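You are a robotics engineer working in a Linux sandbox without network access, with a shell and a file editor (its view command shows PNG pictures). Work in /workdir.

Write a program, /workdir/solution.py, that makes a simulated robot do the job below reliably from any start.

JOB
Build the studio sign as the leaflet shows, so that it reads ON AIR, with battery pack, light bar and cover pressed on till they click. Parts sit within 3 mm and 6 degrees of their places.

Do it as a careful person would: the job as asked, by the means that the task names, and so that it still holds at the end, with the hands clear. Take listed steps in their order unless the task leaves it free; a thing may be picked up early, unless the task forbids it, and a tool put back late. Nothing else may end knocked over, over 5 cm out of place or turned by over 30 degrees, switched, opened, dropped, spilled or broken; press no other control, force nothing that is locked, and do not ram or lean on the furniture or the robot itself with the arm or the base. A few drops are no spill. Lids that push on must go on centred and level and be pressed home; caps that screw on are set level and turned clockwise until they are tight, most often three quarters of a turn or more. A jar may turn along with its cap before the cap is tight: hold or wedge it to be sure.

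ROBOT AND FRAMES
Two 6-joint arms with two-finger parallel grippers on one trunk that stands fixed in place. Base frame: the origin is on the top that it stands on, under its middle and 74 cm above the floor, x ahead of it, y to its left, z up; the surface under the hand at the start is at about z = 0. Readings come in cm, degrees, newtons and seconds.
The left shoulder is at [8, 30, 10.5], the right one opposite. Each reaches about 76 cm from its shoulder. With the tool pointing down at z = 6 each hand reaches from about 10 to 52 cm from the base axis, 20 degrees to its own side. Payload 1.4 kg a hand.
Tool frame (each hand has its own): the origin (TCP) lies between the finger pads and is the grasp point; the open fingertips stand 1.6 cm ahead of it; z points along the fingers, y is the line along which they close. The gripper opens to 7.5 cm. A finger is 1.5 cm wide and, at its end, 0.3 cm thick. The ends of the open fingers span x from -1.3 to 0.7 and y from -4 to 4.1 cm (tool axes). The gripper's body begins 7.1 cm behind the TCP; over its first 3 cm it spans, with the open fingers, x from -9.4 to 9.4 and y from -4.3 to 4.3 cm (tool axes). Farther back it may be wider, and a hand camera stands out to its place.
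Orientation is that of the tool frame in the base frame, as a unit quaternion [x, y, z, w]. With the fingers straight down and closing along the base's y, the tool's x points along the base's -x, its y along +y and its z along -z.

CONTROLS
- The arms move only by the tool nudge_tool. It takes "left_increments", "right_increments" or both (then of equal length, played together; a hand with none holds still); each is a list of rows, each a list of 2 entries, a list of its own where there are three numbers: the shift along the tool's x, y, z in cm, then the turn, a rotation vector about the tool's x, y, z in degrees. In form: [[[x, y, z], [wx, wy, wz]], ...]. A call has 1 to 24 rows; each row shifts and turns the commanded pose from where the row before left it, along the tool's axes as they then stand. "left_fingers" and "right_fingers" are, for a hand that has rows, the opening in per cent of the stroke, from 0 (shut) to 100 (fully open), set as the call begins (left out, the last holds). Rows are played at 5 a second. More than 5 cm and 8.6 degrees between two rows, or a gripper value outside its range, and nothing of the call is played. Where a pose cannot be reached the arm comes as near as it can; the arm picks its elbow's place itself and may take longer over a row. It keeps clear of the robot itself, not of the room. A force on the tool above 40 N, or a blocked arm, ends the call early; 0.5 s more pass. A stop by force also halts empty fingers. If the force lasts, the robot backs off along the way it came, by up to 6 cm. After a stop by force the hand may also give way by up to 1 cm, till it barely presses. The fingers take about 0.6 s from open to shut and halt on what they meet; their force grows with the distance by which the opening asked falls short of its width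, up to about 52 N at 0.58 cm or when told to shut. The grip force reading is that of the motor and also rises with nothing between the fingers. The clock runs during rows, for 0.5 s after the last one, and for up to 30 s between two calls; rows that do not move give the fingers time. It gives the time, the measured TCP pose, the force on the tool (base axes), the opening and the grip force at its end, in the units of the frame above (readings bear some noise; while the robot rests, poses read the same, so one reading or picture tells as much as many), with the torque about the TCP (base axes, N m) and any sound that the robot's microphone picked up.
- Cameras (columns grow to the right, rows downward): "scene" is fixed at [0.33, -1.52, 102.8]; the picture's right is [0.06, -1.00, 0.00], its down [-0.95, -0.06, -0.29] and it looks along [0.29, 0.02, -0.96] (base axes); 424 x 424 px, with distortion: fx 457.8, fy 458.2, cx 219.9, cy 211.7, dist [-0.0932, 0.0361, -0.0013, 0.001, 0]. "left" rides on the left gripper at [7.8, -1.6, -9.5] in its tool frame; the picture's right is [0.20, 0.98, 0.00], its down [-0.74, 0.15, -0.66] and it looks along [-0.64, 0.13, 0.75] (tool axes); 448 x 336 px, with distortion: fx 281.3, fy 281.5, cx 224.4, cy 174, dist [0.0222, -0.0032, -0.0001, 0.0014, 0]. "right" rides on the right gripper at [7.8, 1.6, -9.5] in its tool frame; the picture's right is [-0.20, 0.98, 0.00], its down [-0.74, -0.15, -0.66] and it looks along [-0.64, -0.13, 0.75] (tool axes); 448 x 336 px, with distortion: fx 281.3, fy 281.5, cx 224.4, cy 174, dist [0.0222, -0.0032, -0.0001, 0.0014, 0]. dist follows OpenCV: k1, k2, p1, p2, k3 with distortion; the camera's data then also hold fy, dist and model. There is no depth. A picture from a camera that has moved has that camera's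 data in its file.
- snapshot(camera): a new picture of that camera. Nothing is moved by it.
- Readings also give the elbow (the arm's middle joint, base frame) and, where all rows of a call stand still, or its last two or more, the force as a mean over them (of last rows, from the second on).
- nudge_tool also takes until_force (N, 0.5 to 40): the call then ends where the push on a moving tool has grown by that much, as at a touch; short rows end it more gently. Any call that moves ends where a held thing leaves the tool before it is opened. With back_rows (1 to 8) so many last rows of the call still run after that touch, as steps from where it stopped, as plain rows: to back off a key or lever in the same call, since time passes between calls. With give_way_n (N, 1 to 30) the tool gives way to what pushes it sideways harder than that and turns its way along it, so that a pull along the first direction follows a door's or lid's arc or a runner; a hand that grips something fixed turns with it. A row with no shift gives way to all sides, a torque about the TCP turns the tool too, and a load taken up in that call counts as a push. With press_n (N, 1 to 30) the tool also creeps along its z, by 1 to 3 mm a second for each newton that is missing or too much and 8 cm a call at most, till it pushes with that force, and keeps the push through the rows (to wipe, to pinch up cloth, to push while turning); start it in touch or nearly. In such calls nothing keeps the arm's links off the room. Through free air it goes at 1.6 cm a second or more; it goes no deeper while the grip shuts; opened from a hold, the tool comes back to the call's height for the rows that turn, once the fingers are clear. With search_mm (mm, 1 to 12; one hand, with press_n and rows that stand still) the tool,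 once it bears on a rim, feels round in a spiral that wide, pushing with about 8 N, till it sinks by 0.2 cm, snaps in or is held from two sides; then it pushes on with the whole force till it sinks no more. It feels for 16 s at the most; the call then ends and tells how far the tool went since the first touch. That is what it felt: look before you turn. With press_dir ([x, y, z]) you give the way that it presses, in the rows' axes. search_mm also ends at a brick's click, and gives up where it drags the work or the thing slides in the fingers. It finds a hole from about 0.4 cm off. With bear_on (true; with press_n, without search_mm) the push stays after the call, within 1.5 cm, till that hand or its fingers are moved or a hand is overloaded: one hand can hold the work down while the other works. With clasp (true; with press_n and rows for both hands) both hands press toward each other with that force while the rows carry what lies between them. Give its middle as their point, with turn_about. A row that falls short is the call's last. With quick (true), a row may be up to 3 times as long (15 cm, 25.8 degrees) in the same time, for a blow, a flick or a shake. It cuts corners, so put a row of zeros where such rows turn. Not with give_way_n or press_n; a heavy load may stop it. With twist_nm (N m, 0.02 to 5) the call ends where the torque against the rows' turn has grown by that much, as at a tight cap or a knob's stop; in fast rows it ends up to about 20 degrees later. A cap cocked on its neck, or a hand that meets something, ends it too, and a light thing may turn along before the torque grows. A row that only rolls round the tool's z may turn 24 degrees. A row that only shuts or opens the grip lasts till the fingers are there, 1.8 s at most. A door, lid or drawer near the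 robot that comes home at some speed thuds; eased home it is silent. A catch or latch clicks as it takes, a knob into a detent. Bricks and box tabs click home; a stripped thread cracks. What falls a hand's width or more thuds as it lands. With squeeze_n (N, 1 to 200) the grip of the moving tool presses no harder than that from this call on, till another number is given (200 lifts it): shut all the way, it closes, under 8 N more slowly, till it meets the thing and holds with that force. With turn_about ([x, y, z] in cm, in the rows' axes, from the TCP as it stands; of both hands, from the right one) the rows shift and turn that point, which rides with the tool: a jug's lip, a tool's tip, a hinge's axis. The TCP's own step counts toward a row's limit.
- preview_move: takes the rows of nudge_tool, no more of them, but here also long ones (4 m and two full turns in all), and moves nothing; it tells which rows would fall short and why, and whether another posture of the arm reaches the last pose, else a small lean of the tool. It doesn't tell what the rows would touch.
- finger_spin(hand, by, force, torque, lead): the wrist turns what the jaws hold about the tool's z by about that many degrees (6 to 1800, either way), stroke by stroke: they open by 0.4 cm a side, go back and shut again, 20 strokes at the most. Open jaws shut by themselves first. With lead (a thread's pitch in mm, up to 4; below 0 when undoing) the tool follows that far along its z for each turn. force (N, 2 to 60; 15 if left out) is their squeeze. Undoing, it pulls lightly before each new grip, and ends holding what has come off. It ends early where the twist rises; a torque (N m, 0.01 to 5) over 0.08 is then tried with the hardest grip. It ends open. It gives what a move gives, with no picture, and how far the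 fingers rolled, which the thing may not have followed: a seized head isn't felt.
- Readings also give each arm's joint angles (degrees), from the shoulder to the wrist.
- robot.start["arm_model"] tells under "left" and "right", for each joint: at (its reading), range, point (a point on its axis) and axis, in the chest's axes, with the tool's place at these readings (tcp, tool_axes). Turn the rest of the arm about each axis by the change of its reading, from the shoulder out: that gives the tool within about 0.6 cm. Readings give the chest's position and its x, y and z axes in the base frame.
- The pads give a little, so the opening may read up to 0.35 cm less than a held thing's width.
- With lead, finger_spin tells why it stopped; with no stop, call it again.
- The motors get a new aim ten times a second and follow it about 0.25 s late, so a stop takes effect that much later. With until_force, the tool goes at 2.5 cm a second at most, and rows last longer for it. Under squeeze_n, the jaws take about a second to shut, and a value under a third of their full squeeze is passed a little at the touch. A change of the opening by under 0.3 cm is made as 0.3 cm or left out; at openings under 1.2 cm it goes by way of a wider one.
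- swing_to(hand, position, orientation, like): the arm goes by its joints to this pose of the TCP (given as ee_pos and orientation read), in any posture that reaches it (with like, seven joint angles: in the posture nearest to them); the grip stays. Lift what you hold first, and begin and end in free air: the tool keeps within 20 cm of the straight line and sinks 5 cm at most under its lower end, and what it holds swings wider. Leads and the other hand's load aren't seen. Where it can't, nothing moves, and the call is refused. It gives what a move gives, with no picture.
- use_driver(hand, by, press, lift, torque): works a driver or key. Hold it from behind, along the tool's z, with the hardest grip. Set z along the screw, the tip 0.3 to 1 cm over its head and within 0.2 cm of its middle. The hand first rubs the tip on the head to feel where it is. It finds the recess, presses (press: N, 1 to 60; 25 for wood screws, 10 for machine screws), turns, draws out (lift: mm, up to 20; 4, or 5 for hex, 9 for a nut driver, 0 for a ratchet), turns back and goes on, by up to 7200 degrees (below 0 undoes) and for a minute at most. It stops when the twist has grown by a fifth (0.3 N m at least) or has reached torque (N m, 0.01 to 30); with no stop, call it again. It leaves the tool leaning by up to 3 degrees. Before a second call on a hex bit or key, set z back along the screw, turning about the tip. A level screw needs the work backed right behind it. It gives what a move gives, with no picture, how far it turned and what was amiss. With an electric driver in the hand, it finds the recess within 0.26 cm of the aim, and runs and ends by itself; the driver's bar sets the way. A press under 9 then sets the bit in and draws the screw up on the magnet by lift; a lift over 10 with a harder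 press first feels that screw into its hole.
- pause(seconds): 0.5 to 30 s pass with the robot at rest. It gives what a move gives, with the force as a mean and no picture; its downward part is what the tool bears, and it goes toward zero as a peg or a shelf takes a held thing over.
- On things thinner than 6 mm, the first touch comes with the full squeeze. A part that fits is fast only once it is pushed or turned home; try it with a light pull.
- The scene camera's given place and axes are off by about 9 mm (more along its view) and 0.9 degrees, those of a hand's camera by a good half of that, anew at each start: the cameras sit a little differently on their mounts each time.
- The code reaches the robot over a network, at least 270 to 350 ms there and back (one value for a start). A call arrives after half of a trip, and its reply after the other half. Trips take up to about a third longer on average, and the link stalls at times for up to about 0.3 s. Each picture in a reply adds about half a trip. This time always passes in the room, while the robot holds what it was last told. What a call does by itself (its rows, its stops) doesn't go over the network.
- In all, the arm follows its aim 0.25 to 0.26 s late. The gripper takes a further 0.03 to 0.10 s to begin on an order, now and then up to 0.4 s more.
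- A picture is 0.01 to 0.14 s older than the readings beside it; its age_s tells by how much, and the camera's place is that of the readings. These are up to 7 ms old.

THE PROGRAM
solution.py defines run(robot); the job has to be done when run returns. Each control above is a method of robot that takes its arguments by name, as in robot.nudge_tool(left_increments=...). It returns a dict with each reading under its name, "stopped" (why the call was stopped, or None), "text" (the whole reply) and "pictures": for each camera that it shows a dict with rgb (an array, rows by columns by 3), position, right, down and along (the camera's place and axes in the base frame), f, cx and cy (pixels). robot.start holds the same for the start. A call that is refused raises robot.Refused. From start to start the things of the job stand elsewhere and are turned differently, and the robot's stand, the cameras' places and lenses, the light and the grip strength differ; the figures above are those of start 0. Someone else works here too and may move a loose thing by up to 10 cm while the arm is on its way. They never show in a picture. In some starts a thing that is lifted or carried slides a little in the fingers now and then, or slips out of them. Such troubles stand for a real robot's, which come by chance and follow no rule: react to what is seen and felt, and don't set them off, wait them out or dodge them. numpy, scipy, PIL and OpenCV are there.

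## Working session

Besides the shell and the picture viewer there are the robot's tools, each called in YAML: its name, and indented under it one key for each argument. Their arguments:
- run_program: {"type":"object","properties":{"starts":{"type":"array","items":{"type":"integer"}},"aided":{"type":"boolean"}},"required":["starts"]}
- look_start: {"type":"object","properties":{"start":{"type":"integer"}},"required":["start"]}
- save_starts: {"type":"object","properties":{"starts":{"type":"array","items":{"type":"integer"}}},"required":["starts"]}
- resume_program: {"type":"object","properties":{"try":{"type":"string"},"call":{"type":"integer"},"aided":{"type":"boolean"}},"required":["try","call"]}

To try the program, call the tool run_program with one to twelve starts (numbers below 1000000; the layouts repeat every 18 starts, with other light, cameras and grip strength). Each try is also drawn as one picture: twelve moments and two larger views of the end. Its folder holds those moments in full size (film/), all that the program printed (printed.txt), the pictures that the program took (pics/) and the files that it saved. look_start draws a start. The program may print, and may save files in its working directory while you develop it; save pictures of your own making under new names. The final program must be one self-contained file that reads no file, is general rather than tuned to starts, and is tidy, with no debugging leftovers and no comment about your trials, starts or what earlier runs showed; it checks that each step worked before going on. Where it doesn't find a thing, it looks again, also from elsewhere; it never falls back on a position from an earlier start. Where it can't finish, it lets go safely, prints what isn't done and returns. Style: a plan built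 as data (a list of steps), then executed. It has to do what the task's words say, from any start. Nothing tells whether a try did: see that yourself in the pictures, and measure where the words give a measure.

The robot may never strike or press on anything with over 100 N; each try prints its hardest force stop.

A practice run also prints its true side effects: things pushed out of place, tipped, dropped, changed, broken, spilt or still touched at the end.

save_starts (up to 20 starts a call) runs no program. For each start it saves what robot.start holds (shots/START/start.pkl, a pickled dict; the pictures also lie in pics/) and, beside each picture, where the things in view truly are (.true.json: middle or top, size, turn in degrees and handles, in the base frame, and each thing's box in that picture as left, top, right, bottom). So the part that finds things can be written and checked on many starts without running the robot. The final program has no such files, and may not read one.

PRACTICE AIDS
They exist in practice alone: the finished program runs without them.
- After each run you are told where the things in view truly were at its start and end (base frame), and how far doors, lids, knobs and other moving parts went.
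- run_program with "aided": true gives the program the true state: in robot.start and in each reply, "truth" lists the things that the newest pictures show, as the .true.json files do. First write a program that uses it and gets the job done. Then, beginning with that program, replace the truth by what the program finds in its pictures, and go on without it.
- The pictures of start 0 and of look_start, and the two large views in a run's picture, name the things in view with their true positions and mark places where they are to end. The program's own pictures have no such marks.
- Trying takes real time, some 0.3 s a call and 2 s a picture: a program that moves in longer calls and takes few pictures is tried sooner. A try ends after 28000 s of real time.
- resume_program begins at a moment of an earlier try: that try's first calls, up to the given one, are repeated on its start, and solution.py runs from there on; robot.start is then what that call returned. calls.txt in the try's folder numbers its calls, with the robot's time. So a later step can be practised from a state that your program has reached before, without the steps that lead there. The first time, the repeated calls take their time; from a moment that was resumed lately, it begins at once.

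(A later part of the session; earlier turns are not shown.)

run_program:
  starts: [4,6,12,14]
  aided: true

```text
start 4: the program ran to its end; ended at 353 s after 155 calls; force stops 0; side effects: sign bar is still touched; picture: runs/020_start4/film.png
truly, at the start (base frame, cm): o-shaped letter middle [17.5, -6.5, 0.6], turned 136.0 degrees; n-shaped letter middle [49.5, 19.6, 3.5], turned -39.0 degrees; a-shaped letter middle [40.1, 9.8, 3.5], turned 175.0 degrees; i-shaped letter middle [44.8, 8.4, 3.5], turned -85.0 degrees; r-shaped letter middle [21.2, 10.7, 3.5], turned 46.0 degrees; red panel middle [35.5, -32.3, 4.9], turned 0.0 degrees; light bar middle [42.3, -20.3, 1.3], turned 108.0 degrees; battery pack middle [43.1, -7.5, 2.0], turned 10.0 degrees; sign cover middle [35.5, -43.5, 1.9], turned 0.0 degrees; field recorder middle [48.0, 28.5, 3.1], turned -90.0 degrees; blue lead middle [33.4, 39.5, 0.3]; headphone amp middle [48.0, 41.5, 3.7], turned -90.0 degrees; blue work board middle [35.5, -14.0, 1.3], turned -90.0 degrees; purple lead middle [25.5, 39.5, 0.3]; sign plinth middle [29.1, -14.0, 6.1], turned -90.0 degrees; studio sign leaflet middle [61.2, -14.1, 13.3], turned -90.0 degrees
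truly, at the end (base frame, cm): o-shaped letter middle [17.5, -6.5, 0.6], turned 136.0 degrees; n-shaped letter middle [49.5, 19.6, 3.5], turned -38.0 degrees; a-shaped letter middle [40.1, 9.8, 3.5], turned 175.0 degrees; i-shaped letter middle [44.8, 8.4, 3.5], turned -85.0 degrees; r-shaped letter middle [21.2, 10.7, 3.5], turned 46.0 degrees; red panel middle [35.5, -32.3, 4.9], turned 0.0 degrees; light bar middle [28.9, -14.1, 5.0], turned 90.0 degrees; battery pack middle [32.1, -14.0, 3.6], turned -89.0 degrees; sign cover middle [35.5, -43.5, 1.9], turned 0.0 degrees; sign plinth middle [29.2, -14.0, 6.1], turned -90.0 degrees; blue work board middle [35.5, -14.0, 1.3], turned -90.0 degrees; studio sign leaflet middle [61.2, -14.1, 13.3], turned -90.0 degrees; purple t-shirt middle [36.3, -61.2, 4.4], its own corners (two of the hem, then the upper outer ends) [[35.5, -51.8, 0.3], [38.1, -62.2, 0.2], [23.4, -53.1, 1.2], [42.2, -54.3, 0.1]], the middle of its top edge [33.1, -72.2, 0.5], 12% lying open; field recorder middle [48.0, 28.5, 3.1], turned -90.0 degrees

start 6: the program ran to its end; ended at 596 s after 270 calls; force stops 0; side effects: sign panel is still touched; picture: runs/020_start6/film.png
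truly, at the start (base frame, cm): o-shaped letter middle [32.4, -6.3, 3.5], turned 153.0 degrees; n-shaped letter middle [41.0, 4.5, 3.5], turned -99.0 degrees; a-shaped letter middle [48.2, 3.0, 3.5], turned 33.0 degrees; i-shaped letter middle [35.5, 7.0, 3.5], turned -90.0 degrees; r-shaped letter middle [12.3, 5.6, 2.9], turned 94.0 degrees; red panel middle [35.5, -42.3, 4.9], turned 0.0 degrees; light bar middle [45.1, -16.9, 1.3], turned 110.0 degrees; battery pack middle [42.7, -36.9, 2.0], turned 78.0 degrees; sign cover middle [35.5, -53.5, 1.9], turned 0.0 degrees; headphone amp middle [48.0, 31.5, 3.7], turned -90.0 degrees; blue lead middle [33.4, 29.5, 0.3]; blue work board middle [35.5, -24.0, 1.3], turned -90.0 degrees; sign plinth middle [29.1, -24.0, 6.1], turned -90.0 degrees; field recorder middle [48.0, 18.5, 3.1], turned -90.0 degrees; purple lead middle [25.5, 29.5, 0.3]; blue plug middle [35.6, 44.5, 0.7], turned 0.0 degrees
truly, at the end (base frame, cm): o-shaped letter middle [32.4, -6.3, 3.5], turned 153.0 degrees; n-shaped letter middle [41.0, 4.5, 3.5], turned -99.0 degrees; a-shaped letter middle [48.2, 3.0, 3.5], turned 33.0 degrees; i-shaped letter middle [35.5, 7.0, 3.5], turned -90.0 degrees; r-shaped letter middle [12.3, 5.6, 2.9], turned 94.0 degrees; red panel middle [27.4, -24.3, 15.9], turned 91.0 degrees; light bar middle [28.8, -24.0, 3.3], turned -90.0 degrees; battery pack middle [32.1, -24.0, 3.6], turned -89.0 degrees; sign cover middle [35.5, -53.5, 1.9], turned 0.0 degrees; sign plinth middle [29.2, -24.0, 6.1], turned -90.0 degrees; blue work board middle [35.5, -24.0, 1.3], turned -90.0 degrees; studio sign leaflet middle [61.6, -28.5, 13.3], turned -90.0 degrees; purple t-shirt middle [36.3, -71.2, 4.4], its own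 corners (two of the hem, then the upper outer ends) [[35.5, -61.8, 0.3], [38.1, -72.2, 0.2], [23.4, -63.1, 1.2], [42.2, -64.3, 0.1]], the middle of its top edge [33.1, -82.2, 0.5], 12% lying open

start 12: the program ran to its end; ended at 543 s after 242 calls; force stops 0; side effects: sign bar is still touched; picture: runs/020_start12/film.png
truly, at the start (base frame, cm): o-shaped letter middle [24.5, 23.0, 3.5], turned 42.0 degrees; n-shaped letter middle [53.4, 33.4, 0.6], turned -76.0 degrees; a-shaped letter middle [44.3, 39.5, 3.5], turned 162.0 degrees; i-shaped letter middle [39.7, 28.5, 3.5], turned -40.0 degrees; r-shaped letter middle [13.7, 45.8, 2.9], turned 130.0 degrees; red panel middle [35.5, -12.3, 4.9], turned 0.0 degrees; light bar middle [44.8, 1.1, 1.3], turned 98.0 degrees; battery pack middle [36.9, -16.8, 2.0], turned -138.0 degrees; sign cover middle [35.5, -23.5, 1.9], turned 0.0 degrees; purple t-shirt middle [36.2, -41.2, 4.3], its own corners (two of the hem, then the upper outer ends) [[35.5, -31.8, 0.3], [38.1, -42.2, 0.2], [23.3, -33.2, 1.2], [42.2, -34.3, 0.1]], the middle of its top edge [33.1, -52.2, 0.5], 12% lying open; field recorder middle [48.0, 48.5, 3.1], turned -90.0 degrees; blue work board middle [35.5, 6.0, 1.3], turned -90.0 degrees; sign plinth middle [29.1, 6.0, 6.1], turned -90.0 degrees; studio sign leaflet middle [61.0, 6.0, 13.3], turned -90.0 degrees; blue lead middle [33.4, 59.5, 0.3]; headphone amp middle [48.0, 61.5, 3.7], turned -90.0 degrees
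truly, at the end (base frame, cm): o-shaped letter middle [24.5, 23.0, 3.5], turned 42.0 degrees; n-shaped letter middle [53.4, 33.4, 0.6], turned -76.0 degrees; a-shaped letter middle [44.3, 39.5, 3.5], turned 162.0 degrees; i-shaped letter middle [39.7, 28.5, 3.5], turned -40.0 degrees; r-shaped letter middle [13.7, 45.8, 2.9], turned 130.0 degrees; red panel middle [35.5, -12.3, 4.9], turned 0.0 degrees; light bar middle [28.7, 4.9, 5.0], turned -90.0 degrees; battery pack middle [32.1, 5.9, 3.6], turned 90.0 degrees; sign cover middle [35.5, -23.5, 1.9], turned 0.0 degrees; sign plinth middle [29.2, 5.9, 6.1], turned -90.0 degrees; blue work board middle [35.5, 6.0, 1.3], turned -90.0 degrees; studio sign leaflet middle [61.0, 6.0, 13.3], turned -90.0 degrees; purple t-shirt middle [36.2, -41.2, 4.3], its own corners (two of the hem, then the upper outer ends) [[35.5, -31.8, 0.3], [38.1, -42.2, 0.2], [23.3, -33.2, 1.2], [42.2, -34.3, 0.1]], the middle of its top edge [33.1, -52.2, 0.5], 12% lying open

start 14: the program ran to its end; ended at 335 s after 154 calls; force stops 0; side effects: sign bar is still touched; picture: runs/020_start14/film.png
truly, at the start (base frame, cm): o-shaped letter middle [13.3, -6.1, 0.9], turned -42.0 degrees; n-shaped letter middle [48.6, 19.8, 0.6], turned -113.0 degrees; a-shaped letter middle [44.5, 15.2, 3.5], turned -167.0 degrees; i-shaped letter middle [32.0, 29.7, 0.6], turned 23.0 degrees; r-shaped letter middle [25.3, 22.8, 3.5], turned -153.0 degrees; red panel middle [30.5, -27.3, 4.9], turned 0.0 degrees; light bar middle [38.8, 2.8, 1.3], turned 109.0 degrees; battery pack middle [42.0, -11.5, 2.0], turned 146.0 degrees; sign cover middle [30.5, -38.5, 1.9], turned 0.0 degrees; field recorder middle [43.0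, 33.5, 3.1], turned -90.0 degrees; headphone amp middle [43.0, 46.5, 3.7], turned -90.0 degrees; blue lead middle [28.4, 44.5, 0.3]; blue work board middle [30.5, -9.0, 1.3], turned -90.0 degrees; studio sign leaflet middle [56.0, -9.0, 13.3], turned -90.0 degrees; purple lead middle [20.5, 44.5, 0.3]; sign plinth middle [24.1, -9.0, 6.1], turned -90.0 degrees
truly, at the end (base frame, cm): o-shaped letter middle [13.2, -6.1, 0.9], turned -42.0 degrees; n-shaped letter middle [48.6, 19.8, 0.6], turned -113.0 degrees; a-shaped letter middle [44.5, 15.2, 3.5], turned -167.0 degrees; i-shaped letter middle [32.0, 29.7, 0.6], turned 23.0 degrees; r-shaped letter middle [25.3, 22.8, 3.5], turned -153.0 degrees; red panel middle [30.5, -27.1, 4.9], turned 0.0 degrees; light bar middle [23.7, -9.1, 5.1], turned 90.0 degrees; battery pack middle [27.2, -9.0, 3.6], turned 90.0 degrees; sign cover middle [30.5, -38.5, 1.9], turned 0.0 degrees; sign plinth middle [24.2, -9.0, 6.1], turned -90.0 degrees; blue work board middle [30.5, -9.0, 1.3], turned -90.0 degrees; purple lead middle [20.5, 44.5, 0.3]; purple plug middle [22.6, 58.4, 0.6], turned 0.0 degrees; blue plug middle [26.4, 59.5, 0.7], turned 0.0 degrees; blue lead middle [28.4, 44.5, 0.3]; blue plug middle [30.6, 59.5, 0.7], turned 0.0 degrees
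```

```bash
cd /workdir; for s in 4 6 12 14; do echo "#### $s"; awk '/dip \[/{n++} /TRIAL/{print $0, "dips",n; n=0} /==|TROUBLE|result|!/{print}' runs/020_start$s/log.txt | cut -c1-130; done
```

```text
#### 4
== battery pack
   TRIAL 0 True 12s [0.03 0.   0.5 ] -90.0 1 height 0.49 dips 1
   TRIAL 1 True 10s [0.03 0.   0.4 ] -89.0 1 height 0.49 dips 1
    ! 54  ['heard: snap']
  result True [0.03 0.   0.  ] -89.0 1
== light bar
   TRIAL 0 False 42s [ 0.02 -0.5   0.5 ] 90.0 3 height 1.02 dips 13
   TRIAL 1 False 41s [0.02 0.1  0.5 ] 90.0 3 height 1.11 dips 13
   TRIAL 2 False 42s [0.02 0.   0.3 ] 90.0 1 height 0.83 dips 13
   TRIAL 3 False 40s [ 0.02 -0.1   0.3 ] 90.0 2 height 0.91 dips 13
#### 6
== battery pack
   TRIAL 0 True 11s [0.03 0.   0.4 ] -89.0 0 height 0.27 dips 1
   TRIAL 1 True 10s [0.03 0.   0.5 ] -89.0 1 height 0.30 dips 1
    ! 54  ['heard: snap']
  result True [0.03 0.   0.  ] -89.0 1
== light bar
   TRIAL 0 False 37s [-0.29  0.2   1.  ] -90.0 0 height 1.67 dips 13
   TRIAL 1 False 39s [0.02 0.   0.1 ] -90.0 0 height 0.74 dips 13
   TRIAL 2 True 14s [ 0.02 -0.1   0.2 ] -90.0 1 height 0.64 dips 4
    ! 131  ['heard: snap']
  result True [ 0.02  0.   -0.  ] -90.0 0
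== red panel
   TRIAL 0 False 47s [ 0.32 -0.3   9.25] 89.0 4 height 10.40 dips 12
   TRIAL 1 False 36s [ 0.22 -0.1   9.35] 90.0 4 height 10.52 dips 12
   TRIAL 2 False 37s [0.42 0.   9.35] 90.0 4 height 10.90 dips 12
   TRIAL 3 False 37s [ 0.42 -0.3   9.35] 91.0 4 height 10.48 dips 12
   TRIAL 4 False 38s [ 0.32 -0.3   9.45] 91.0 4 height 10.65 dips 12
   TRIAL 5 False 38s [ 0.22 -0.4   9.35] 91.0 6 height 10.85 dips 12
#### 12
== battery pack
   TRIAL 0 False 93s [0.63 0.4  1.5 ] -90.0 4 height 1.70 dips 12
TROUBLE a straight move is out of reach
   TRIAL 0 True 12s [0.03 0.   0.5 ] 91.0 1 height 0.34 dips 1
   TRIAL 1 True 20s [0.03 0.   0.5 ] 90.0 0 height 0.32 dips 2
    ! 119  ['heard: snap']
  result True [0.03 0.   0.  ] 90.0 0
== light bar
   TRIAL 0 False 40s [ 0.02 -0.1   0.1 ] -90.0 0 height 1.10 dips 13
   TRIAL 1 False 40s [ 0.02 -0.1   0.1 ] -90.0 0 height 0.79 dips 13
   TRIAL 2 False 37s [ 0.02 -0.1   0.7 ] -90.0 3 height 1.13 dips 13
   TRIAL 3 False 37s [ 0.02 -1.1   0.5 ] -90.0 3 height 0.93 dips 13
#### 14
== battery pack
   TRIAL 0 True 19s [0.03 0.   0.4 ] 91.0 1 height 0.42 dips 2
   TRIAL 1 True 10s [0.03 0.   0.4 ] 89.0 1 height 0.38 dips 1
    ! 53  ['heard: snap']
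  result True [0.03 0.   0.  ] 89.0 1
== light bar
   TRIAL 0 False 42s [ 0.02 -0.1   0.1 ] 90.0 0 height 1.11 dips 13
   TRIAL 1 False 36s [ 0.41 -0.7   1.  ] 90.0 0 height 1.58 dips 13
   TRIAL 2 False 39s [ 0.02 -0.2   0.5 ] 90.0 3 height 1.31 dips 13
   TRIAL 3 False 38s [ 0.11 -0.1   0.9 ] 90.0 3 height 1.44 dips 13
```

```bash
cd /workdir; ls; wc -l src/* dev/*.py; cat src/m_seat.py
```

```text
dev
pics
runs
shots
solution.py
src
start0
v
   159 src/a_kin.py
   107 src/b_shapes.py
   149 src/c_models.py
   297 src/d_view.py
    62 src/e_hand.py
   156 src/f_space.py
   220 src/g_arm.py
   123 src/h_world.py
   204 src/i_eyes.py
   226 src/j_plan.py
   142 src/l_skills.py
   152 src/m_seat.py
   121 dev/a_kin_old.py
    50 dev/aid.py
     8 dev/an4.py
    30 dev/an5.py
    13 dev/an6.py
    65 dev/base0.py
    22 dev/common.py
    12 dev/crop.py
    17 dev/e1.py
    28 dev/e10.py
    31 dev/e2.py
    39 dev/e3.py
    22 dev/e4.py
    33 dev/e5.py
    23 dev/e6.py
    55 dev/e7.py
    14 dev/e8.py
     9 dev/e9.py
    61 dev/fingerfit.py
    11 dev/grid.py
    16 dev/lay.py
    63 dev/letfit.py
    10 dev/mk.py
    49 dev/mock.py
    16 dev/mont.py
     6 dev/mv.py
     9 dev/off.py
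    30 dev/plantest.py
    10 dev/plot.py
    47 dev/rec.py
    21 dev/rect.py
    31 dev/rect2.py
    14 dev/rect3.py
    20 dev/regtest.py
     6 dev/show.py
    77 dev/sitefit.py
     7 dev/sv.py
    16 dev/t1.py
    12 dev/t2.py
    10 dev/t3.py
  3131 total


# ---------------------------------------------------------------- fitting the parts into the sign

HOVER, DIP, DIPS, CAPTURE = 0.5, 1.35, 12, 0.12
FLEX = 0.017
PRESSES = (15, 21, 27)


def wiggle(force):
    """A push straight down that sways round a little, to help a part down its lead-in."""
    return [-Z * force * 0.6] + [force * (0.3 * rot(Z, turn) @ X - Z) for turn in range(0, 576, 72)] + [-Z * force]


def captured(landings, holes, blur):
    return 1 / (1 + np.exp(np.minimum(30, (cdist(landings, holes, "chebyshev") - CAPTURE) / blur)))


class Opening:
    """The opening for a held part. Both ends of the part's underside are given as offsets from its rim, the first end first."""

    def __init__(self, arm, seat, end):
        self.arm, self.half = arm, arm.part.shape.high[0]
        self.turn = np.eye(4) if end > 0 else HALF_TURN
        self.rim = shift(0, 0, arm.part.depth) @ seat @ self.turn
        self.marks = np.array([(self.half, 0, 0), (-self.half, 0, 0)])

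    def ends(self):
        return apply(inv(self.rim) @ self.arm.pose() @ self.arm.hold @ self.turn, self.marks) - self.marks

    def tool(self, ends):
        first, second = self.marks + ends
        along = unit(first - second)
        across = unit(np.cross(Z, along))
        place = pose(np.column_stack([along, across, np.cross(along, across)]), (first + second) / 2)
        return self.rim @ place @ self.turn @ inv(self.arm.hold)


class Fitter:
    """Brings a held part into its opening and presses it home."""

    def __init__(self, world, eyes, hands):
        self.world, self.eyes, self.hands = world, eyes, hands

    def height(self, arm, seat):
        """How far the highest corner of the held part's underside is above its seat."""
        return apply(arm.pose() @ arm.hold, underside(arm.part))[:, 2].max() - seat[2, 3]

    def sinks(self, opening, bearing):
        """Tells whether the ends that bear on the rim have gone in; a short part is helped by a push."""
        arm, depth = opening.arm, -opening.ends()[bearing, 2].mean()
        for force in () if arm.part.long else (5, 10):
            if 0.017 * force - 0.25 < depth < 0.45 or force == 5 and depth < 0.45:
                arm.push(arm.hold[:3, 3], wiggle(force))
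                depth = -opening.ends()[:, 2].mean() - FLEX * force
                print('       push', force, '%.2f' % depth)
        return depth > 0.35

    def dip(self, opening, hover, bearing, along):
        """Dips one end or both onto the rim, each time where the opening is now most likely to be, until they go in."""
        holes = lattice(np.arange(-0.6, 0.61, 0.06) if along else [0], np.arange(-0.6, 0.61, 0.06), [0])
        chances, correction = np.exp(-0.5 * (holes ** 2).sum(1) / 0.16 ** 2), np.zeros(3)
        for attempt in range(DIPS):
            aim = holes[(captured(holes, holes, 0.05) @ chances).argmax()]
            ends = hover.copy()
            ends[bearing] += aim + correction
            above = ends.copy()
            above[bearing] += 0.3 * Z
            opening.arm.slide(*[opening.tool(e) for e in (above, ends, ends - DIP * Z)], step=0.3, touching=True)
            landing = (opening.ends() - hover)[bearing].mean(0) * (along, 1, 0)
            print('     dip', bearing, aim[:2], opening.ends().ravel(), opening.arm.reply[opening.arm.side + '_force'])
            if self.sinks(opening, bearing):
                return abs(landing[1]) < 0.7
            chances *= 1 - 0.7 * captured([landing], holes, 0.03)[0]
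            correction = np.clip(correction - 0.6 * (landing - aim), -0.5, 0.5)
            if not opening.arm.part.long:
                opening.arm.relax()
        return False

    def enter(self, arm, seat, watcher):
        """Brings the part a little way into its opening: a short part at once, a long one end by end."""
        part = arm.part
        in_slot = part.long and not part.on_pins
        hover = np.array([(0, 0, HOVER), (0, 0, HOVER + 1.6 * part.long)]) - 0.35 * in_slot * X
        opening = max((Opening(arm, seat, end) for end in (1, -1)),
                      key=lambda o: min(6, leeway(arm.joints(o.tool(hover)))) - np.linalg.norm(apply(o.rim, o.marks[0]) - o.tool(hover)[:3, 3]) / 10)
        arm.slide(opening.tool(hover + 0.5 * Z), step=0.5)
        self.hands.check_hold(arm, 0.15, watcher)
        self.disturb(arm)
        if not part.long:
            return self.dip(opening, hover + 0.2 * Z, [0, 1], True)
        if not self.dip(opening, hover, [0], part.on_pins):
            return False
        found = opening.ends()[0] * (part.on_pins, 1, 0) + 0.3 * in_slot * X
        return self.dip(opening, found + np.outer((-min(1.2, 0.6 * part.depth), HOVER - 0.1), Z), [1], False)

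    def debug(self, arm, seat, text, truth=False):
        place = arm.pose() @ arm.hold
        if truth:
            self.eyes.robot.snapshot(camera=arm.side)
            return print('  ', text, truth_off(self.eyes.robot, arm.part, seat), 'height %.2f' % self.height(arm, seat))
        print('  ', text, untwist(place @ inv(seat), place[:3, 3]), 'Fz', arm.reply[arm.side + '_force'][2])

    def lower(self, arm, seat):
        """Runs a tall part down between its rails."""
        for level in (5.5, 3, 1.5, -0.3):
            arm.slide(shift(0, 0, level) @ seat @ inv(arm.hold), step=0.45, touching=True)
            self.debug(arm, seat, f'lower {level}')
            if self.height(arm, seat) > max(level, 0) + 0.9:
                arm.slide(shift(0, 0, arm.part.depth + 2) @ seat @ inv(arm.hold), step=0.45)
                raise Trouble(f"the {arm.part.name} sticks on its way down")

    def press(self, arm, point, forces):
        """Presses straight down, harder each time, until something clicks."""
        for force in forces:
            if not arm.clicked:
                arm.push(point, [-Z * force * share for share in (0.7, 0.9, 1, 1)])
                print('   press', force, arm.clicked, arm.reply[arm.side + '_force'])
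        arm.relax()

    def press_with_fingertips(self, arm, part, seat):
        """Presses on the top of a part that stands in its opening."""
        top = apply(seat, (0, 0, part.shape.high[2]))
        tool = arm.pose()
        tool[:3, 3] += top - apply(tool, FINGERTIP)
        arm.slide(shift(0, 0, 2.2) @ tool)
        arm.fingers(0.3)
        self.eyes.look(arm)
        arm.slide(shift(0, 0, 1.4) @ tool)
        arm.settle(shift(0, 0, 1.4) @ tool, TIPS, 0.15, 2)
        arm.slide(tool, step=0.3, touching=True)
        self.press(arm, FINGERTIP, (6, *PRESSES, 32))
        arm.slide(shift(0, 0, 3) @ tool)

    def seat(self, arm, seat):
        part = arm.part
        self.world.travel(arm, arm.joints(shift(0, 0, part.depth + 2.5) @ seat @ inv(arm.hold)))
        watcher = self.hands.watcher(arm, seat) if part.tall else None
        self.hands.check_hold(arm, 0.5, watcher)
        self.checkpoint(arm, seat)
        arm.clicked = False
        self.enter(arm, seat, watcher)
        if part.tall:
            self.lower(arm, seat)
        self.press(arm, arm.hold[:3, 3], PRESSES if part.clicks else (5,))
        self.hands.let_go(arm)
        part.pose = seat
        if part.clicks and not arm.clicked:
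            self.press_with_fingertips(arm, part, seat)
        view = self.eyes.look(arm)
        place, fit = self.eyes.fit_part(part, seat, [view], np.diag([0.3, 0.3, 0.3, 2, 2, 2]) ** 2)
        print('  result', arm.clicked, truth_off(self.eyes.robot, part, seat), 'seen %.2f' % fit, untwist(place @ inv(seat), seat[:3, 3]))
```

```bash
cd /workdir; cat src/c_models.py src/g_arm.py
```

```text
# ---------------------------------------------------------------- the work board (its middle is the origin of the site)

BOARD_HALF, BOARD_TOP = (14.5, 35.0), 0.6
PLINTH_X, PLINTH_HALF, PLINTH_TOP, SLOT_FLOOR = -6.35, (5.15, 13.0), 3.2, 2.2
LETTER_X, PANEL_X, BAR_X, BATTERY_X = -10.125, -8.32, -6.715, -3.425
LETTER_Y = {"O": 8.7, "N": 4.9, "A": -1.1, "I": -4.9, "R": -8.7}
POST_TOP, PIN_Y, PIN_TOP = 10.82, 12.12, 11.62
SOCKETS, SOCKET_TOP = ((-8.5, 22), (-8.5, 31), (0, 22), (0, 31), (8.5, 26.5)), 1.49


def site_shape():
    rim = centred(PLINTH_X, 0, 2 * PLINTH_HALF[0], 2 * PLINTH_HALF[1])
    slots = [centred(LETTER_X, y, 1.29, 3.39) for y in LETTER_Y.values()]
    slots += [centred(PANEL_X, 0, 0.52, 22.85), centred(BAR_X, 0, 1.52, 20.13), centred(BATTERY_X, 0, 3.33, 2.73)]
    prisms = [Prism([rim] + slots, SLOT_FLOOR, PLINTH_TOP), Prism([rim], BOARD_TOP, SLOT_FLOOR, rims=()),
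              Prism([centred(0, 0, 2 * BOARD_HALF[0], 2 * BOARD_HALF[1])], 0, BOARD_TOP)]
    for s in (-1, 1):
        prisms.append(Prism([centred(PANEL_X, s * 12.11, 1.52, 1.38)], PLINTH_TOP, POST_TOP))
        prisms += [Prism([centred(PANEL_X + dx, s * 11.12, 0.5, 0.6)], PLINTH_TOP, POST_TOP) for dx in (-0.51, 0.51)]
        prisms.append(Prism([oval(PANEL_X, s * PIN_Y, 0.34, 0.34, n=12)], POST_TOP, PIN_TOP, rims=(1,)))
    prisms += [Prism([centred(x, y, 2.42, 4.62), centred(x, y, 1.38, 3.48)], BOARD_TOP, SOCKET_TOP) for x, y in SOCKETS]
    return Shape(prisms, 0.6)


SITE = site_shape()


# ---------------------------------------------------------------- the parts (origin: middle of the underside; x: length)

UPRIGHT, HALF_TURN = pose(rot(X, 90)), pose(rot(Z, 180))
FINGERTIP = np.array([-0.15, 0, 1.6])


class Grasp:
    """A way to hold a part: the tool's pose in the part's frame, the width between the pads and a cost."""

    def __init__(self, tip, along, closing, width, cost):
        self.T = pose(tool_axes(along, closing), tip) @ shift(-FINGERTIP)
        self.width, self.cost = width, cost

    def between_pads(self, hold):
        """The nearest pose of the part in the tool frame that the shut pads allow."""
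        return inv(self.T @ twist(untwist(inv(hold @ self.T), FINGERTIP) * (1, 0, 1, 0, 1, 0), FINGERTIP))


def fan(middle, depth, along, closing, width, cost, tilts=range(-45, 46, 15)):
    """Grasps that lean about their closing line, the fingertips reaching depth beyond middle."""
    found = []
    for sign in (-1, 1):
        for tilt in tilts:
            leaning = rot(sign * closing, tilt) @ along
            tip = np.array(middle, float) + depth * leaning - 0.6 * abs(math.sin(math.radians(tilt))) * along * (depth == 0)
            found.append(Grasp(tip, leaning, sign * closing, width, cost + ((tilt + 10) / 50) ** 2))
    return found


class Part:
    """A part of the sign: its model, how it may be held, where it belongs and where it is."""

    def __init__(self, name, shape, seat, entry, grasps, reversible=True, clicks=False):
        self.name, self.shape, self.grasps, self.clicks = name, shape, grasps, clicks
        self.long, self.on_pins = shape.high[0] > 5, entry == PIN_TOP
        self.seats = [pose(rot(Z, turn), seat) for turn in (-90, 90)[:1 + reversible]]
        self.depth = entry - seat[2]
        self.tall = self.depth > 2
        self.middle = (shape.low + shape.high) / 2
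        self.boxes = [box(shape.low, shape.high)]
        self.balls = shell_balls(shape)
        self.pose, self.last_pose, self.seated = None, None, False

    def lose(self, last_pose):
        self.pose, self.last_pose = None, last_pose


def squarish(rx, low, high, power, n):
    c, s = np.array(oval(0, 0, 1, 1, n=n)).T
    return list(zip(rx * np.sign(c) * np.abs(c) ** power, (low + high + (high - low) * np.sign(s) * np.abs(s) ** power) / 2))


def serif(height, side):
    return oval(0.72 * side, height, 0.36, 0.36, -90 * side, 180 - 90 * side, 5)


GLYPHS = {
    "O": [squarish(1.62, 1.05, 5.77, 0.74, 28), squarish(0.87, 1.76, 5.04, 0.68, 20)],
    "N": [[(-1.63, 1.15), (-0.87, 1.15), (-0.87, 4.34), (0.79, 1.15), (1.63, 1.15), (1.63, 5.77), (0.87, 5.77),
           (0.87, 2.6), (-0.78, 5.77), (-1.63, 5.77)]],
    "A": [[(-1.63, 1.15), (-0.85, 1.15), (-0.61, 2.04), (0.61, 2.04), (0.85, 1.15), (1.63, 1.15), (0.39, 5.77),
           (-0.39, 5.77)], [(-0.39, 2.82), (0.39, 2.82), (0, 4.39)]],
    "I": [serif(1.5, 1) + [(0.38, 1.86), (0.38, 5.04)] + serif(5.4, 1)
          + serif(5.4, -1) + [(-0.38, 5.04), (-0.38, 1.86)] + serif(1.5, -1)],
    "R": [[(-1.63, 1.15), (-0.88, 1.15), (-0.88, 2.91), (-0.22, 2.91), (0.79, 1.15), (1.65, 1.15), (0.6, 2.99)]
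          + oval(0.16, 4.34, 1.36, 1.43, -54, 90, 9) + [(-1.63, 5.77)],
          [(-0.88, 3.67)] + oval(0.09, 4.36, 0.68, 0.69, -90, 90, 7) + [(-0.88, 5.05)]]}
GLYPH_WAISTS = {"O": (3.4, 3.25), "N": (3.4, 3.25), "R": (4.2, 3.2), "I": (5.0, 2.15)}


def letter(name):
    shape = Shape([Prism(GLYPHS[name], -0.56, 0.56, UPRIGHT), block(-1.65, 1.65, -0.6, 0.6, 0, 1.15)], 0.25)
    grasps = fan((0, 0, 4.5), 1.4, -Z, Y, 1.15, 0, range(-60, 61, 15))
    for s in (-1, 1):
        grasps += fan((0, 0.35 * s, 0.6), 0, s * Y, X, 3.3, 0.5)
        grasps += fan((-1.1 * (name == "N"), 0.35 * s, 2.9), 0, s * Y, Z, 5.8, 4, (-30, -15, 0, 15, 30))
    if name in GLYPH_WAISTS:
        height, width = GLYPH_WAISTS[name]
        grasps += fan((0, 0, height), 0.8, -Z, X, width, 2, range(-60, 61, 15))
        for s in (-1, 1):
            grasps += fan((0, 0.35 * s, height), 0, s * Y, X, width, 2, (-30, -15, 0, 15, 30))
    else:
        grasps += fan((0, 0, 0.25), 0, -Z, X, 3.3, 3)
    return Part("letter " + name, shape, (LETTER_X, LETTER_Y[name], SLOT_FLOOR), PLINTH_TOP, grasps, name not in "NR")


def mark(ring, z):
    return Prism([ring], z - 0.01, z, rims=(1,), uprights=False)


def battery_pack():
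    shape = Shape([block(-1.3, 1.3, -1.6, 1.6, 0.25, 2.8), block(-1.1, 1.1, -1.4, 1.4, 0, 0.25, rims=(0,), uprights=False)],
                  0.25, [block(-1.3, 1.3, -1.6, 1.6, 0, 1.75, rims=(1,), uprights=False)])
    axes = ((X, 2.6), (Y, 3.2), (Z, 2.8))
    grasps = [grasp for along, _ in axes for s in (-1, 1) for closing, width in axes if closing is not along
              for grasp in fan((0, 0, 1.55), 0, s * along, closing, width, 0, range(-60, 61, 15))]
    return Part("battery pack", shape, (BATTERY_X, 0, SLOT_FLOOR), PLINTH_TOP, grasps, clicks=True)


def light_bar():
    shape = Shape([block(-10, 10, -0.7, 0.7, 0, 2.2)], 0.4,
                  [mark(centred(x, 0, 0.55, 0.55), 2.2) for x in np.arange(-8.8, 9, 1.6)])
    grasps = []
    for x in (-6, -3, 0, 3, 6):
        grasps += fan((x, 0, 1.3), 0, -Z, Y, 1.4, abs(x) / 2) + fan((x, 0, 1.1), 0, Z, Y, 1.4, abs(x) / 2, (-30, 0, 30))
        for s in (-1, 1):
            grasps += fan((x, 0.45 * s, 1.1), 0, s * Y, Z, 2.2, abs(x) / 6)
    return Part("light bar", shape, (BAR_X, 0, SLOT_FLOOR), PLINTH_TOP, grasps, clicks=True)


def red_panel():
    grasps = [grasp for x in (-6, -3, 0, 3, 6) for grasp in fan((x, 0, 6.2), 0, -Z, Y, 0.4, abs(x) / 3, range(-60, 61, 15))]
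    return Part("red panel", Shape([block(-11.35, 11.35, -0.2, 0.2, 0, 8.5)], 0.4), (PANEL_X, 0, SLOT_FLOOR), POST_TOP, grasps)


def sign_cover():
    shape = Shape([block(-13, 13, -2.7, 2.7, 0, 0.9)], 0.4, [mark(oval(s * PIN_Y, 0, 0.42, 0.42, n=10), 0.9) for s in (-1, 1)])
    grasps = [grasp for x in (-6, -3, 0, 3, 6) for z, cost in ((-0.35, 0), (0.2, 2))
              for grasp in fan((x, 0, z), 0, -Z, Y, 5.4, cost + abs(x) / 2)]
    return Part("cover", shape, (PANEL_X, 0, POST_TOP), PIN_TOP, grasps, clicks=True)


# ---------------------------------------------------------------- arms

class Trouble(Exception):
    """Something did not go as planned; the step may be tried again."""


BACKLASH = np.array([0.175, 0.1, 0.05, 0.07, 0.14, 0.05])


class Calibration:
    """A Kalman filter over where the robot stands on the site and how far each joint is off its reading.

    Its state: the stand (x, y, turn), then for each arm six lasting offsets and six that fade as the arm moves.
    """

    LASTING = {"left": slice(3, 9), "right": slice(15, 21)}
    FADING = {"left": slice(9, 15), "right": slice(21, 27)}
    WANDER, FADE_TRAVEL = 0.3, 35.0
    MODEL_ERROR = np.diag([0.01, 0.01, 0.01, 0.03, 0.03, 0.03]) ** 2

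    def __init__(self, stand):
        self.stand = stand
        self.state = np.zeros(27)
        self.covariance = np.diag([1.2, 1.2, 1.0] + ([1.6, 1.0, 1.0, 2.7, 2.5, 2.7] + [self.WANDER] * 6) * 2) ** 2

    def forget(self, side):
        self.covariance[self.LASTING[side], self.LASTING[side]] += np.eye(6)

    def base(self):
        return shift(*self.state[:2], 0) @ pose(rot(Z, self.state[2])) @ self.stand

    def offsets(self, side):
        return self.state[self.LASTING[side]] + self.state[self.FADING[side]]

    def forward(self, side, q):
        T, chain = forward(side, q + self.offsets(side))
        return self.base() @ T, apply(self.base(), chain)

    def inverse(self, side, T):
        return inverse(side, inv(self.base()) @ T) - self.offsets(side)

    def moved(self, side, change):
        keep = np.ones(27)
        keep[self.FADING[side]] = math.exp(-np.linalg.norm(change * JOINT_LEVER) / self.FADE_TRAVEL)
        self.state *= keep
        self.covariance = self.covariance * np.outer(keep, keep) + np.diag((1 - keep ** 2) * self.WANDER ** 2)
        self.covariance[self.FADING[side], self.FADING[side]] += np.diag(np.minimum(np.abs(change), BACKLASH) ** 2 / 4)

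    def jacobian(self, side, q, pivot):
        """The hand's twist about pivot for a change of the state."""
        J = np.zeros((6, 27))
        J[:2, :2] = np.eye(2)
        J[:, 2] = np.append(np.radians(np.cross(Z, pivot - (*self.state[:2], 0))), Z)
        T = self.forward(side, np.vstack([q, q + 0.01 * np.eye(6)]))[0]
        J[:, self.LASTING[side]] = J[:, self.FADING[side]] = np.column_stack(
            [untwist(A @ inv(T[0]), pivot) for A in T[1:]]) / 0.01
        return J

    def uncertainty(self, side, q, pivot):
        J = self.jacobian(side, q, pivot)
        return J @ self.covariance @ J.T + self.MODEL_ERROR

    def learn(self, side, q, pivot, H, g):
        """Takes in normal equations for the hand's twist about pivot."""
        J = self.jacobian(side, q, pivot)
        expected = H + H @ self.uncertainty(side, q, pivot) @ H + 1e-3 * np.eye(6)
        self.covariance = self.covariance * np.clip(g @ np.linalg.solve(expected, g) / 15, 1, 6)
        soften = np.linalg.inv(np.eye(6) + H @ self.MODEL_ERROR)
        self.covariance = np.linalg.inv(np.linalg.inv(self.covariance) + J.T @ soften @ H @ J)
        self.state += self.covariance @ J.T @ soften @ g


STILL = [[0, 0, 0], [0, 0, 0]]
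JOINT_STIFFNESS = np.array([1.4, 1.4, 1.4, 0.175, 0.175, 0.175])
JOINT_JITTER = np.array([0.08, 0.25, 0.2, 0.14, 0.14, 0.14])


class Arm:
    """One arm. Its joints stick until the command leads them by a certain band, so every move adds that lead."""

    def __init__(self, robot, side, calibration):
        self.robot, self.side, self.calibration = robot, side, calibration
        self.mount = nominal_mount(side)
        self.part, self.hold, self.grasp, self.hitch = None, None, None, None
        self.clicked = False
        self.lead, self.heading = np.zeros(6), np.zeros(6)
        self.q = np.delete(robot.start[side + "_joint angles"], 2)
        self.read(robot.start)

    def band(self):
        return np.array([0.36, max(0.5, 0.031 * wrist_radius(self.q)), 1.0, 0.74, 0.76, 0.68]) + BACKLASH

    def note(self, motors):
        """Takes in the motors' angles; the links follow them with some play."""
        q = np.clip(self.q, motors - BACKLASH, motors + BACKLASH)
        self.calibration.moved(self.side, q - self.q)
        self.lead = self.lead - (q - self.q)
        self.q = q

    def read(self, reply):
        self.reply = reply
        q = np.delete(reply[self.side + "_joint angles"], 2)
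        T = pose(Rotation.from_quat(reply[self.side + "_orientation"]).as_matrix(), reply[self.side + "_ee_pos"])
        weight = np.array([4, 4, 4, 0.5, 0.5, 0.5])
        A = weight[:, None] * joint_jacobian(self.side, q)
        miss = weight * untwist(T @ inv(forward(self.side, q)[0]), T[:3, 3])
        self.note(q + np.linalg.solve(A.T @ A + np.eye(6), A.T @ miss))
        self.opening = reply[self.side + "_opening"]

    def pose(self):
        return self.calibration.forward(self.side, self.q)[0]

    def joints(self, T):
        return self.calibration.inverse(self.side, T)

    def nudge(self, rows, opening=None, **options):
        if opening is not None:
            options[self.side + "_fingers"] = float(np.clip(100 * opening / STROKE, 0, 100))
        self.read(self.robot.nudge_tool(**{self.side + "_increments": rows}, **options))
        self.clicked = self.clicked or any(sound in str(self.reply.get("heard")) for sound in ("snap", "click"))
        if self.part is not None and ("left the tool" in (self.reply["stopped"] or "")
                                      or self.opening < self.grasp.width - min(0.8, 0.6 * self.grasp.width)):
            part, self.part = self.part, None
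            part.lose(self.pose() @ self.hold)
            self.lead, self.heading = np.zeros(6), np.zeros(6)
            raise Trouble(f"the {part.name} slipped out of the {self.side} hand")
        return self.reply

    def command(self, aims, **options):
        """Plays rows that take the joints' command through the aims; tells whether all of them were played."""
        dense = [self.q + self.lead]
        for aim in aims:
            distance, angle = gap(*forward(self.side, np.array([dense[-1], aim]))[0])
            dense += list(np.linspace(dense[-1], aim, 1 + max(1, math.ceil(max(distance / 4.7, angle / 8.2))))[1:])
        for batch in np.array_split(np.arange(1, len(dense)), math.ceil((len(dense) - 1) / 24)):
            T = forward(self.side, np.array(dense[batch[0] - 1:batch[-1] + 1]))[0]
            steps = [inv(A) @ B for A, B in zip(T, T[1:])]
            self.lead = self.lead + dense[batch[-1]] - dense[batch[0] - 1]
            reply = self.nudge([[S[:3, 3].tolist(), rotvec(S[:3, :3]).tolist()] for S in steps], **options)
            self.hitch = reply["stopped"] or ("out of reach" if "out of reach" in reply["text"] else None)
            if self.hitch:
                self.lead, self.heading = np.zeros(6), np.zeros(6)
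                return False
        return True

    def follow(self, postures, rest=1, touching=False, **options):
        """Takes the joints through the postures. In free air, whatever lead remains is known to be the band."""
        aims, before, band = [], self.q, self.band()
        for q in postures:
            self.heading = np.where(np.abs(q - before) > 0.01, np.sign(q - before), self.heading)
            aims.append(q + self.heading * band)
            before = q
        done = self.command(aims + aims[-1:] * rest, **options)
        if not touching:
            self.lead = self.heading * self.band()
        return done

    def sweep(self, corners, speed=3.2, **options):
        """Runs along a path in joint space, starting and ending gently."""
        line = np.vstack([self.q] + [joint_line(a, b, 0.5) for a, b in zip([self.q] + corners[1:], corners[1:])])
        T = forward(self.side, line)[0]
        cost = [max(d / speed, a / (2.1 * speed), 1e-6) for d, a in (gap(A, B) for A, B in zip(T, T[1:]))]
        clock = np.append(0, np.cumsum(cost))
        n = math.ceil(clock[-1] + 2.5)
        pace = np.minimum(np.minimum(np.arange(1, n + 1) / 2, np.arange(n, 0, -1) / 3.5), 1)
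        ticks = np.cumsum(pace) / pace.sum() * clock[-1]
        return self.follow(np.column_stack([np.interp(ticks, clock, joint) for joint in line.T]), **options)

    def slide(self, *goals, step=0.7, **options):
        """Takes the tool along straight lines."""
        tools = [self.pose()]
        for goal in goals:
            distance, angle = gap(tools[-1], goal)
            n = max(1, math.ceil(max(distance / step, angle / (4 * step))))
            tools += [blend(tools[-1], goal, (i + 1) / n) for i in range(n)]
        postures = self.joints(np.array(tools[1:]))
        if leeway(postures).min() < -2:
            raise Trouble("a straight move is out of reach")
        if not self.follow(postures, **options):
            raise Trouble(f"the {self.side} arm was stopped: {self.hitch}")

    def settle(self, goal, points, tolerance, tries=5):
        """Brings points (tool frame) to where the goal pose has them, moving as few joints as will do."""
        for attempt in range(tries + 1):
            T = self.calibration.forward(self.side, np.vstack([self.q, self.q + 0.01 * np.eye(6)]))[0]
            places = np.array([apply(A, points).ravel() for A in T])
            miss = apply(goal, points).ravel() - places[0]
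            error = np.linalg.norm(miss.reshape(-1, 3), axis=1).max()
            if error < tolerance or attempt == tries:
                return error
            J = (places[1:] - places[0]).T / 0.01
            options = []
            for used in lattice(*[(0, 1)] * 6)[1:]:
                change = np.linalg.lstsq(J * used, miss, rcond=None)[0] * used
                jitter = JOINT_JITTER * used * np.where(change * self.heading > 0, 0.6, 1)
                options.append((((miss - J @ change) ** 2).sum() + ((J * jitter) ** 2).sum(), change))
            self.follow([self.q + min(options, key=lambda option: option[0])[1]])

    def push(self, point, forces):
        """Bears on what the tool touches at a point (tool frame) with each of the forces (N) in turn."""
        here = apply(self.pose(), point)
        J = self.calibration.jacobian(self.side, self.q, here)[:, Calibration.LASTING[self.side]]
        yielding = np.linalg.solve(J, np.append(unit(np.sum(forces, 0)), (0, 0, 0)))
        self.heading = np.zeros(6)
        leads = np.degrees(np.array(forces) @ J[:3] / 100) / JOINT_STIFFNESS + np.clip(2 * yielding, -1, 1) * self.band()
        return self.command(np.clip(self.q + leads, JOINT_LOW - 2, JOINT_HIGH + 2))

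    def relax(self):
        self.heading = np.zeros(6)
        self.command([self.q + self.lead / 2, self.q])

    def fingers(self, opening, **options):
        return self.nudge([STILL], opening, **options)

    def boxes(self, q=None):
        """The arm as obstacles."""
        T, chain = self.calibration.forward(self.side, self.q if q is None else q)
        return gripper_boxes(T, self.mount, self.opening) + link_boxes(chain)
```

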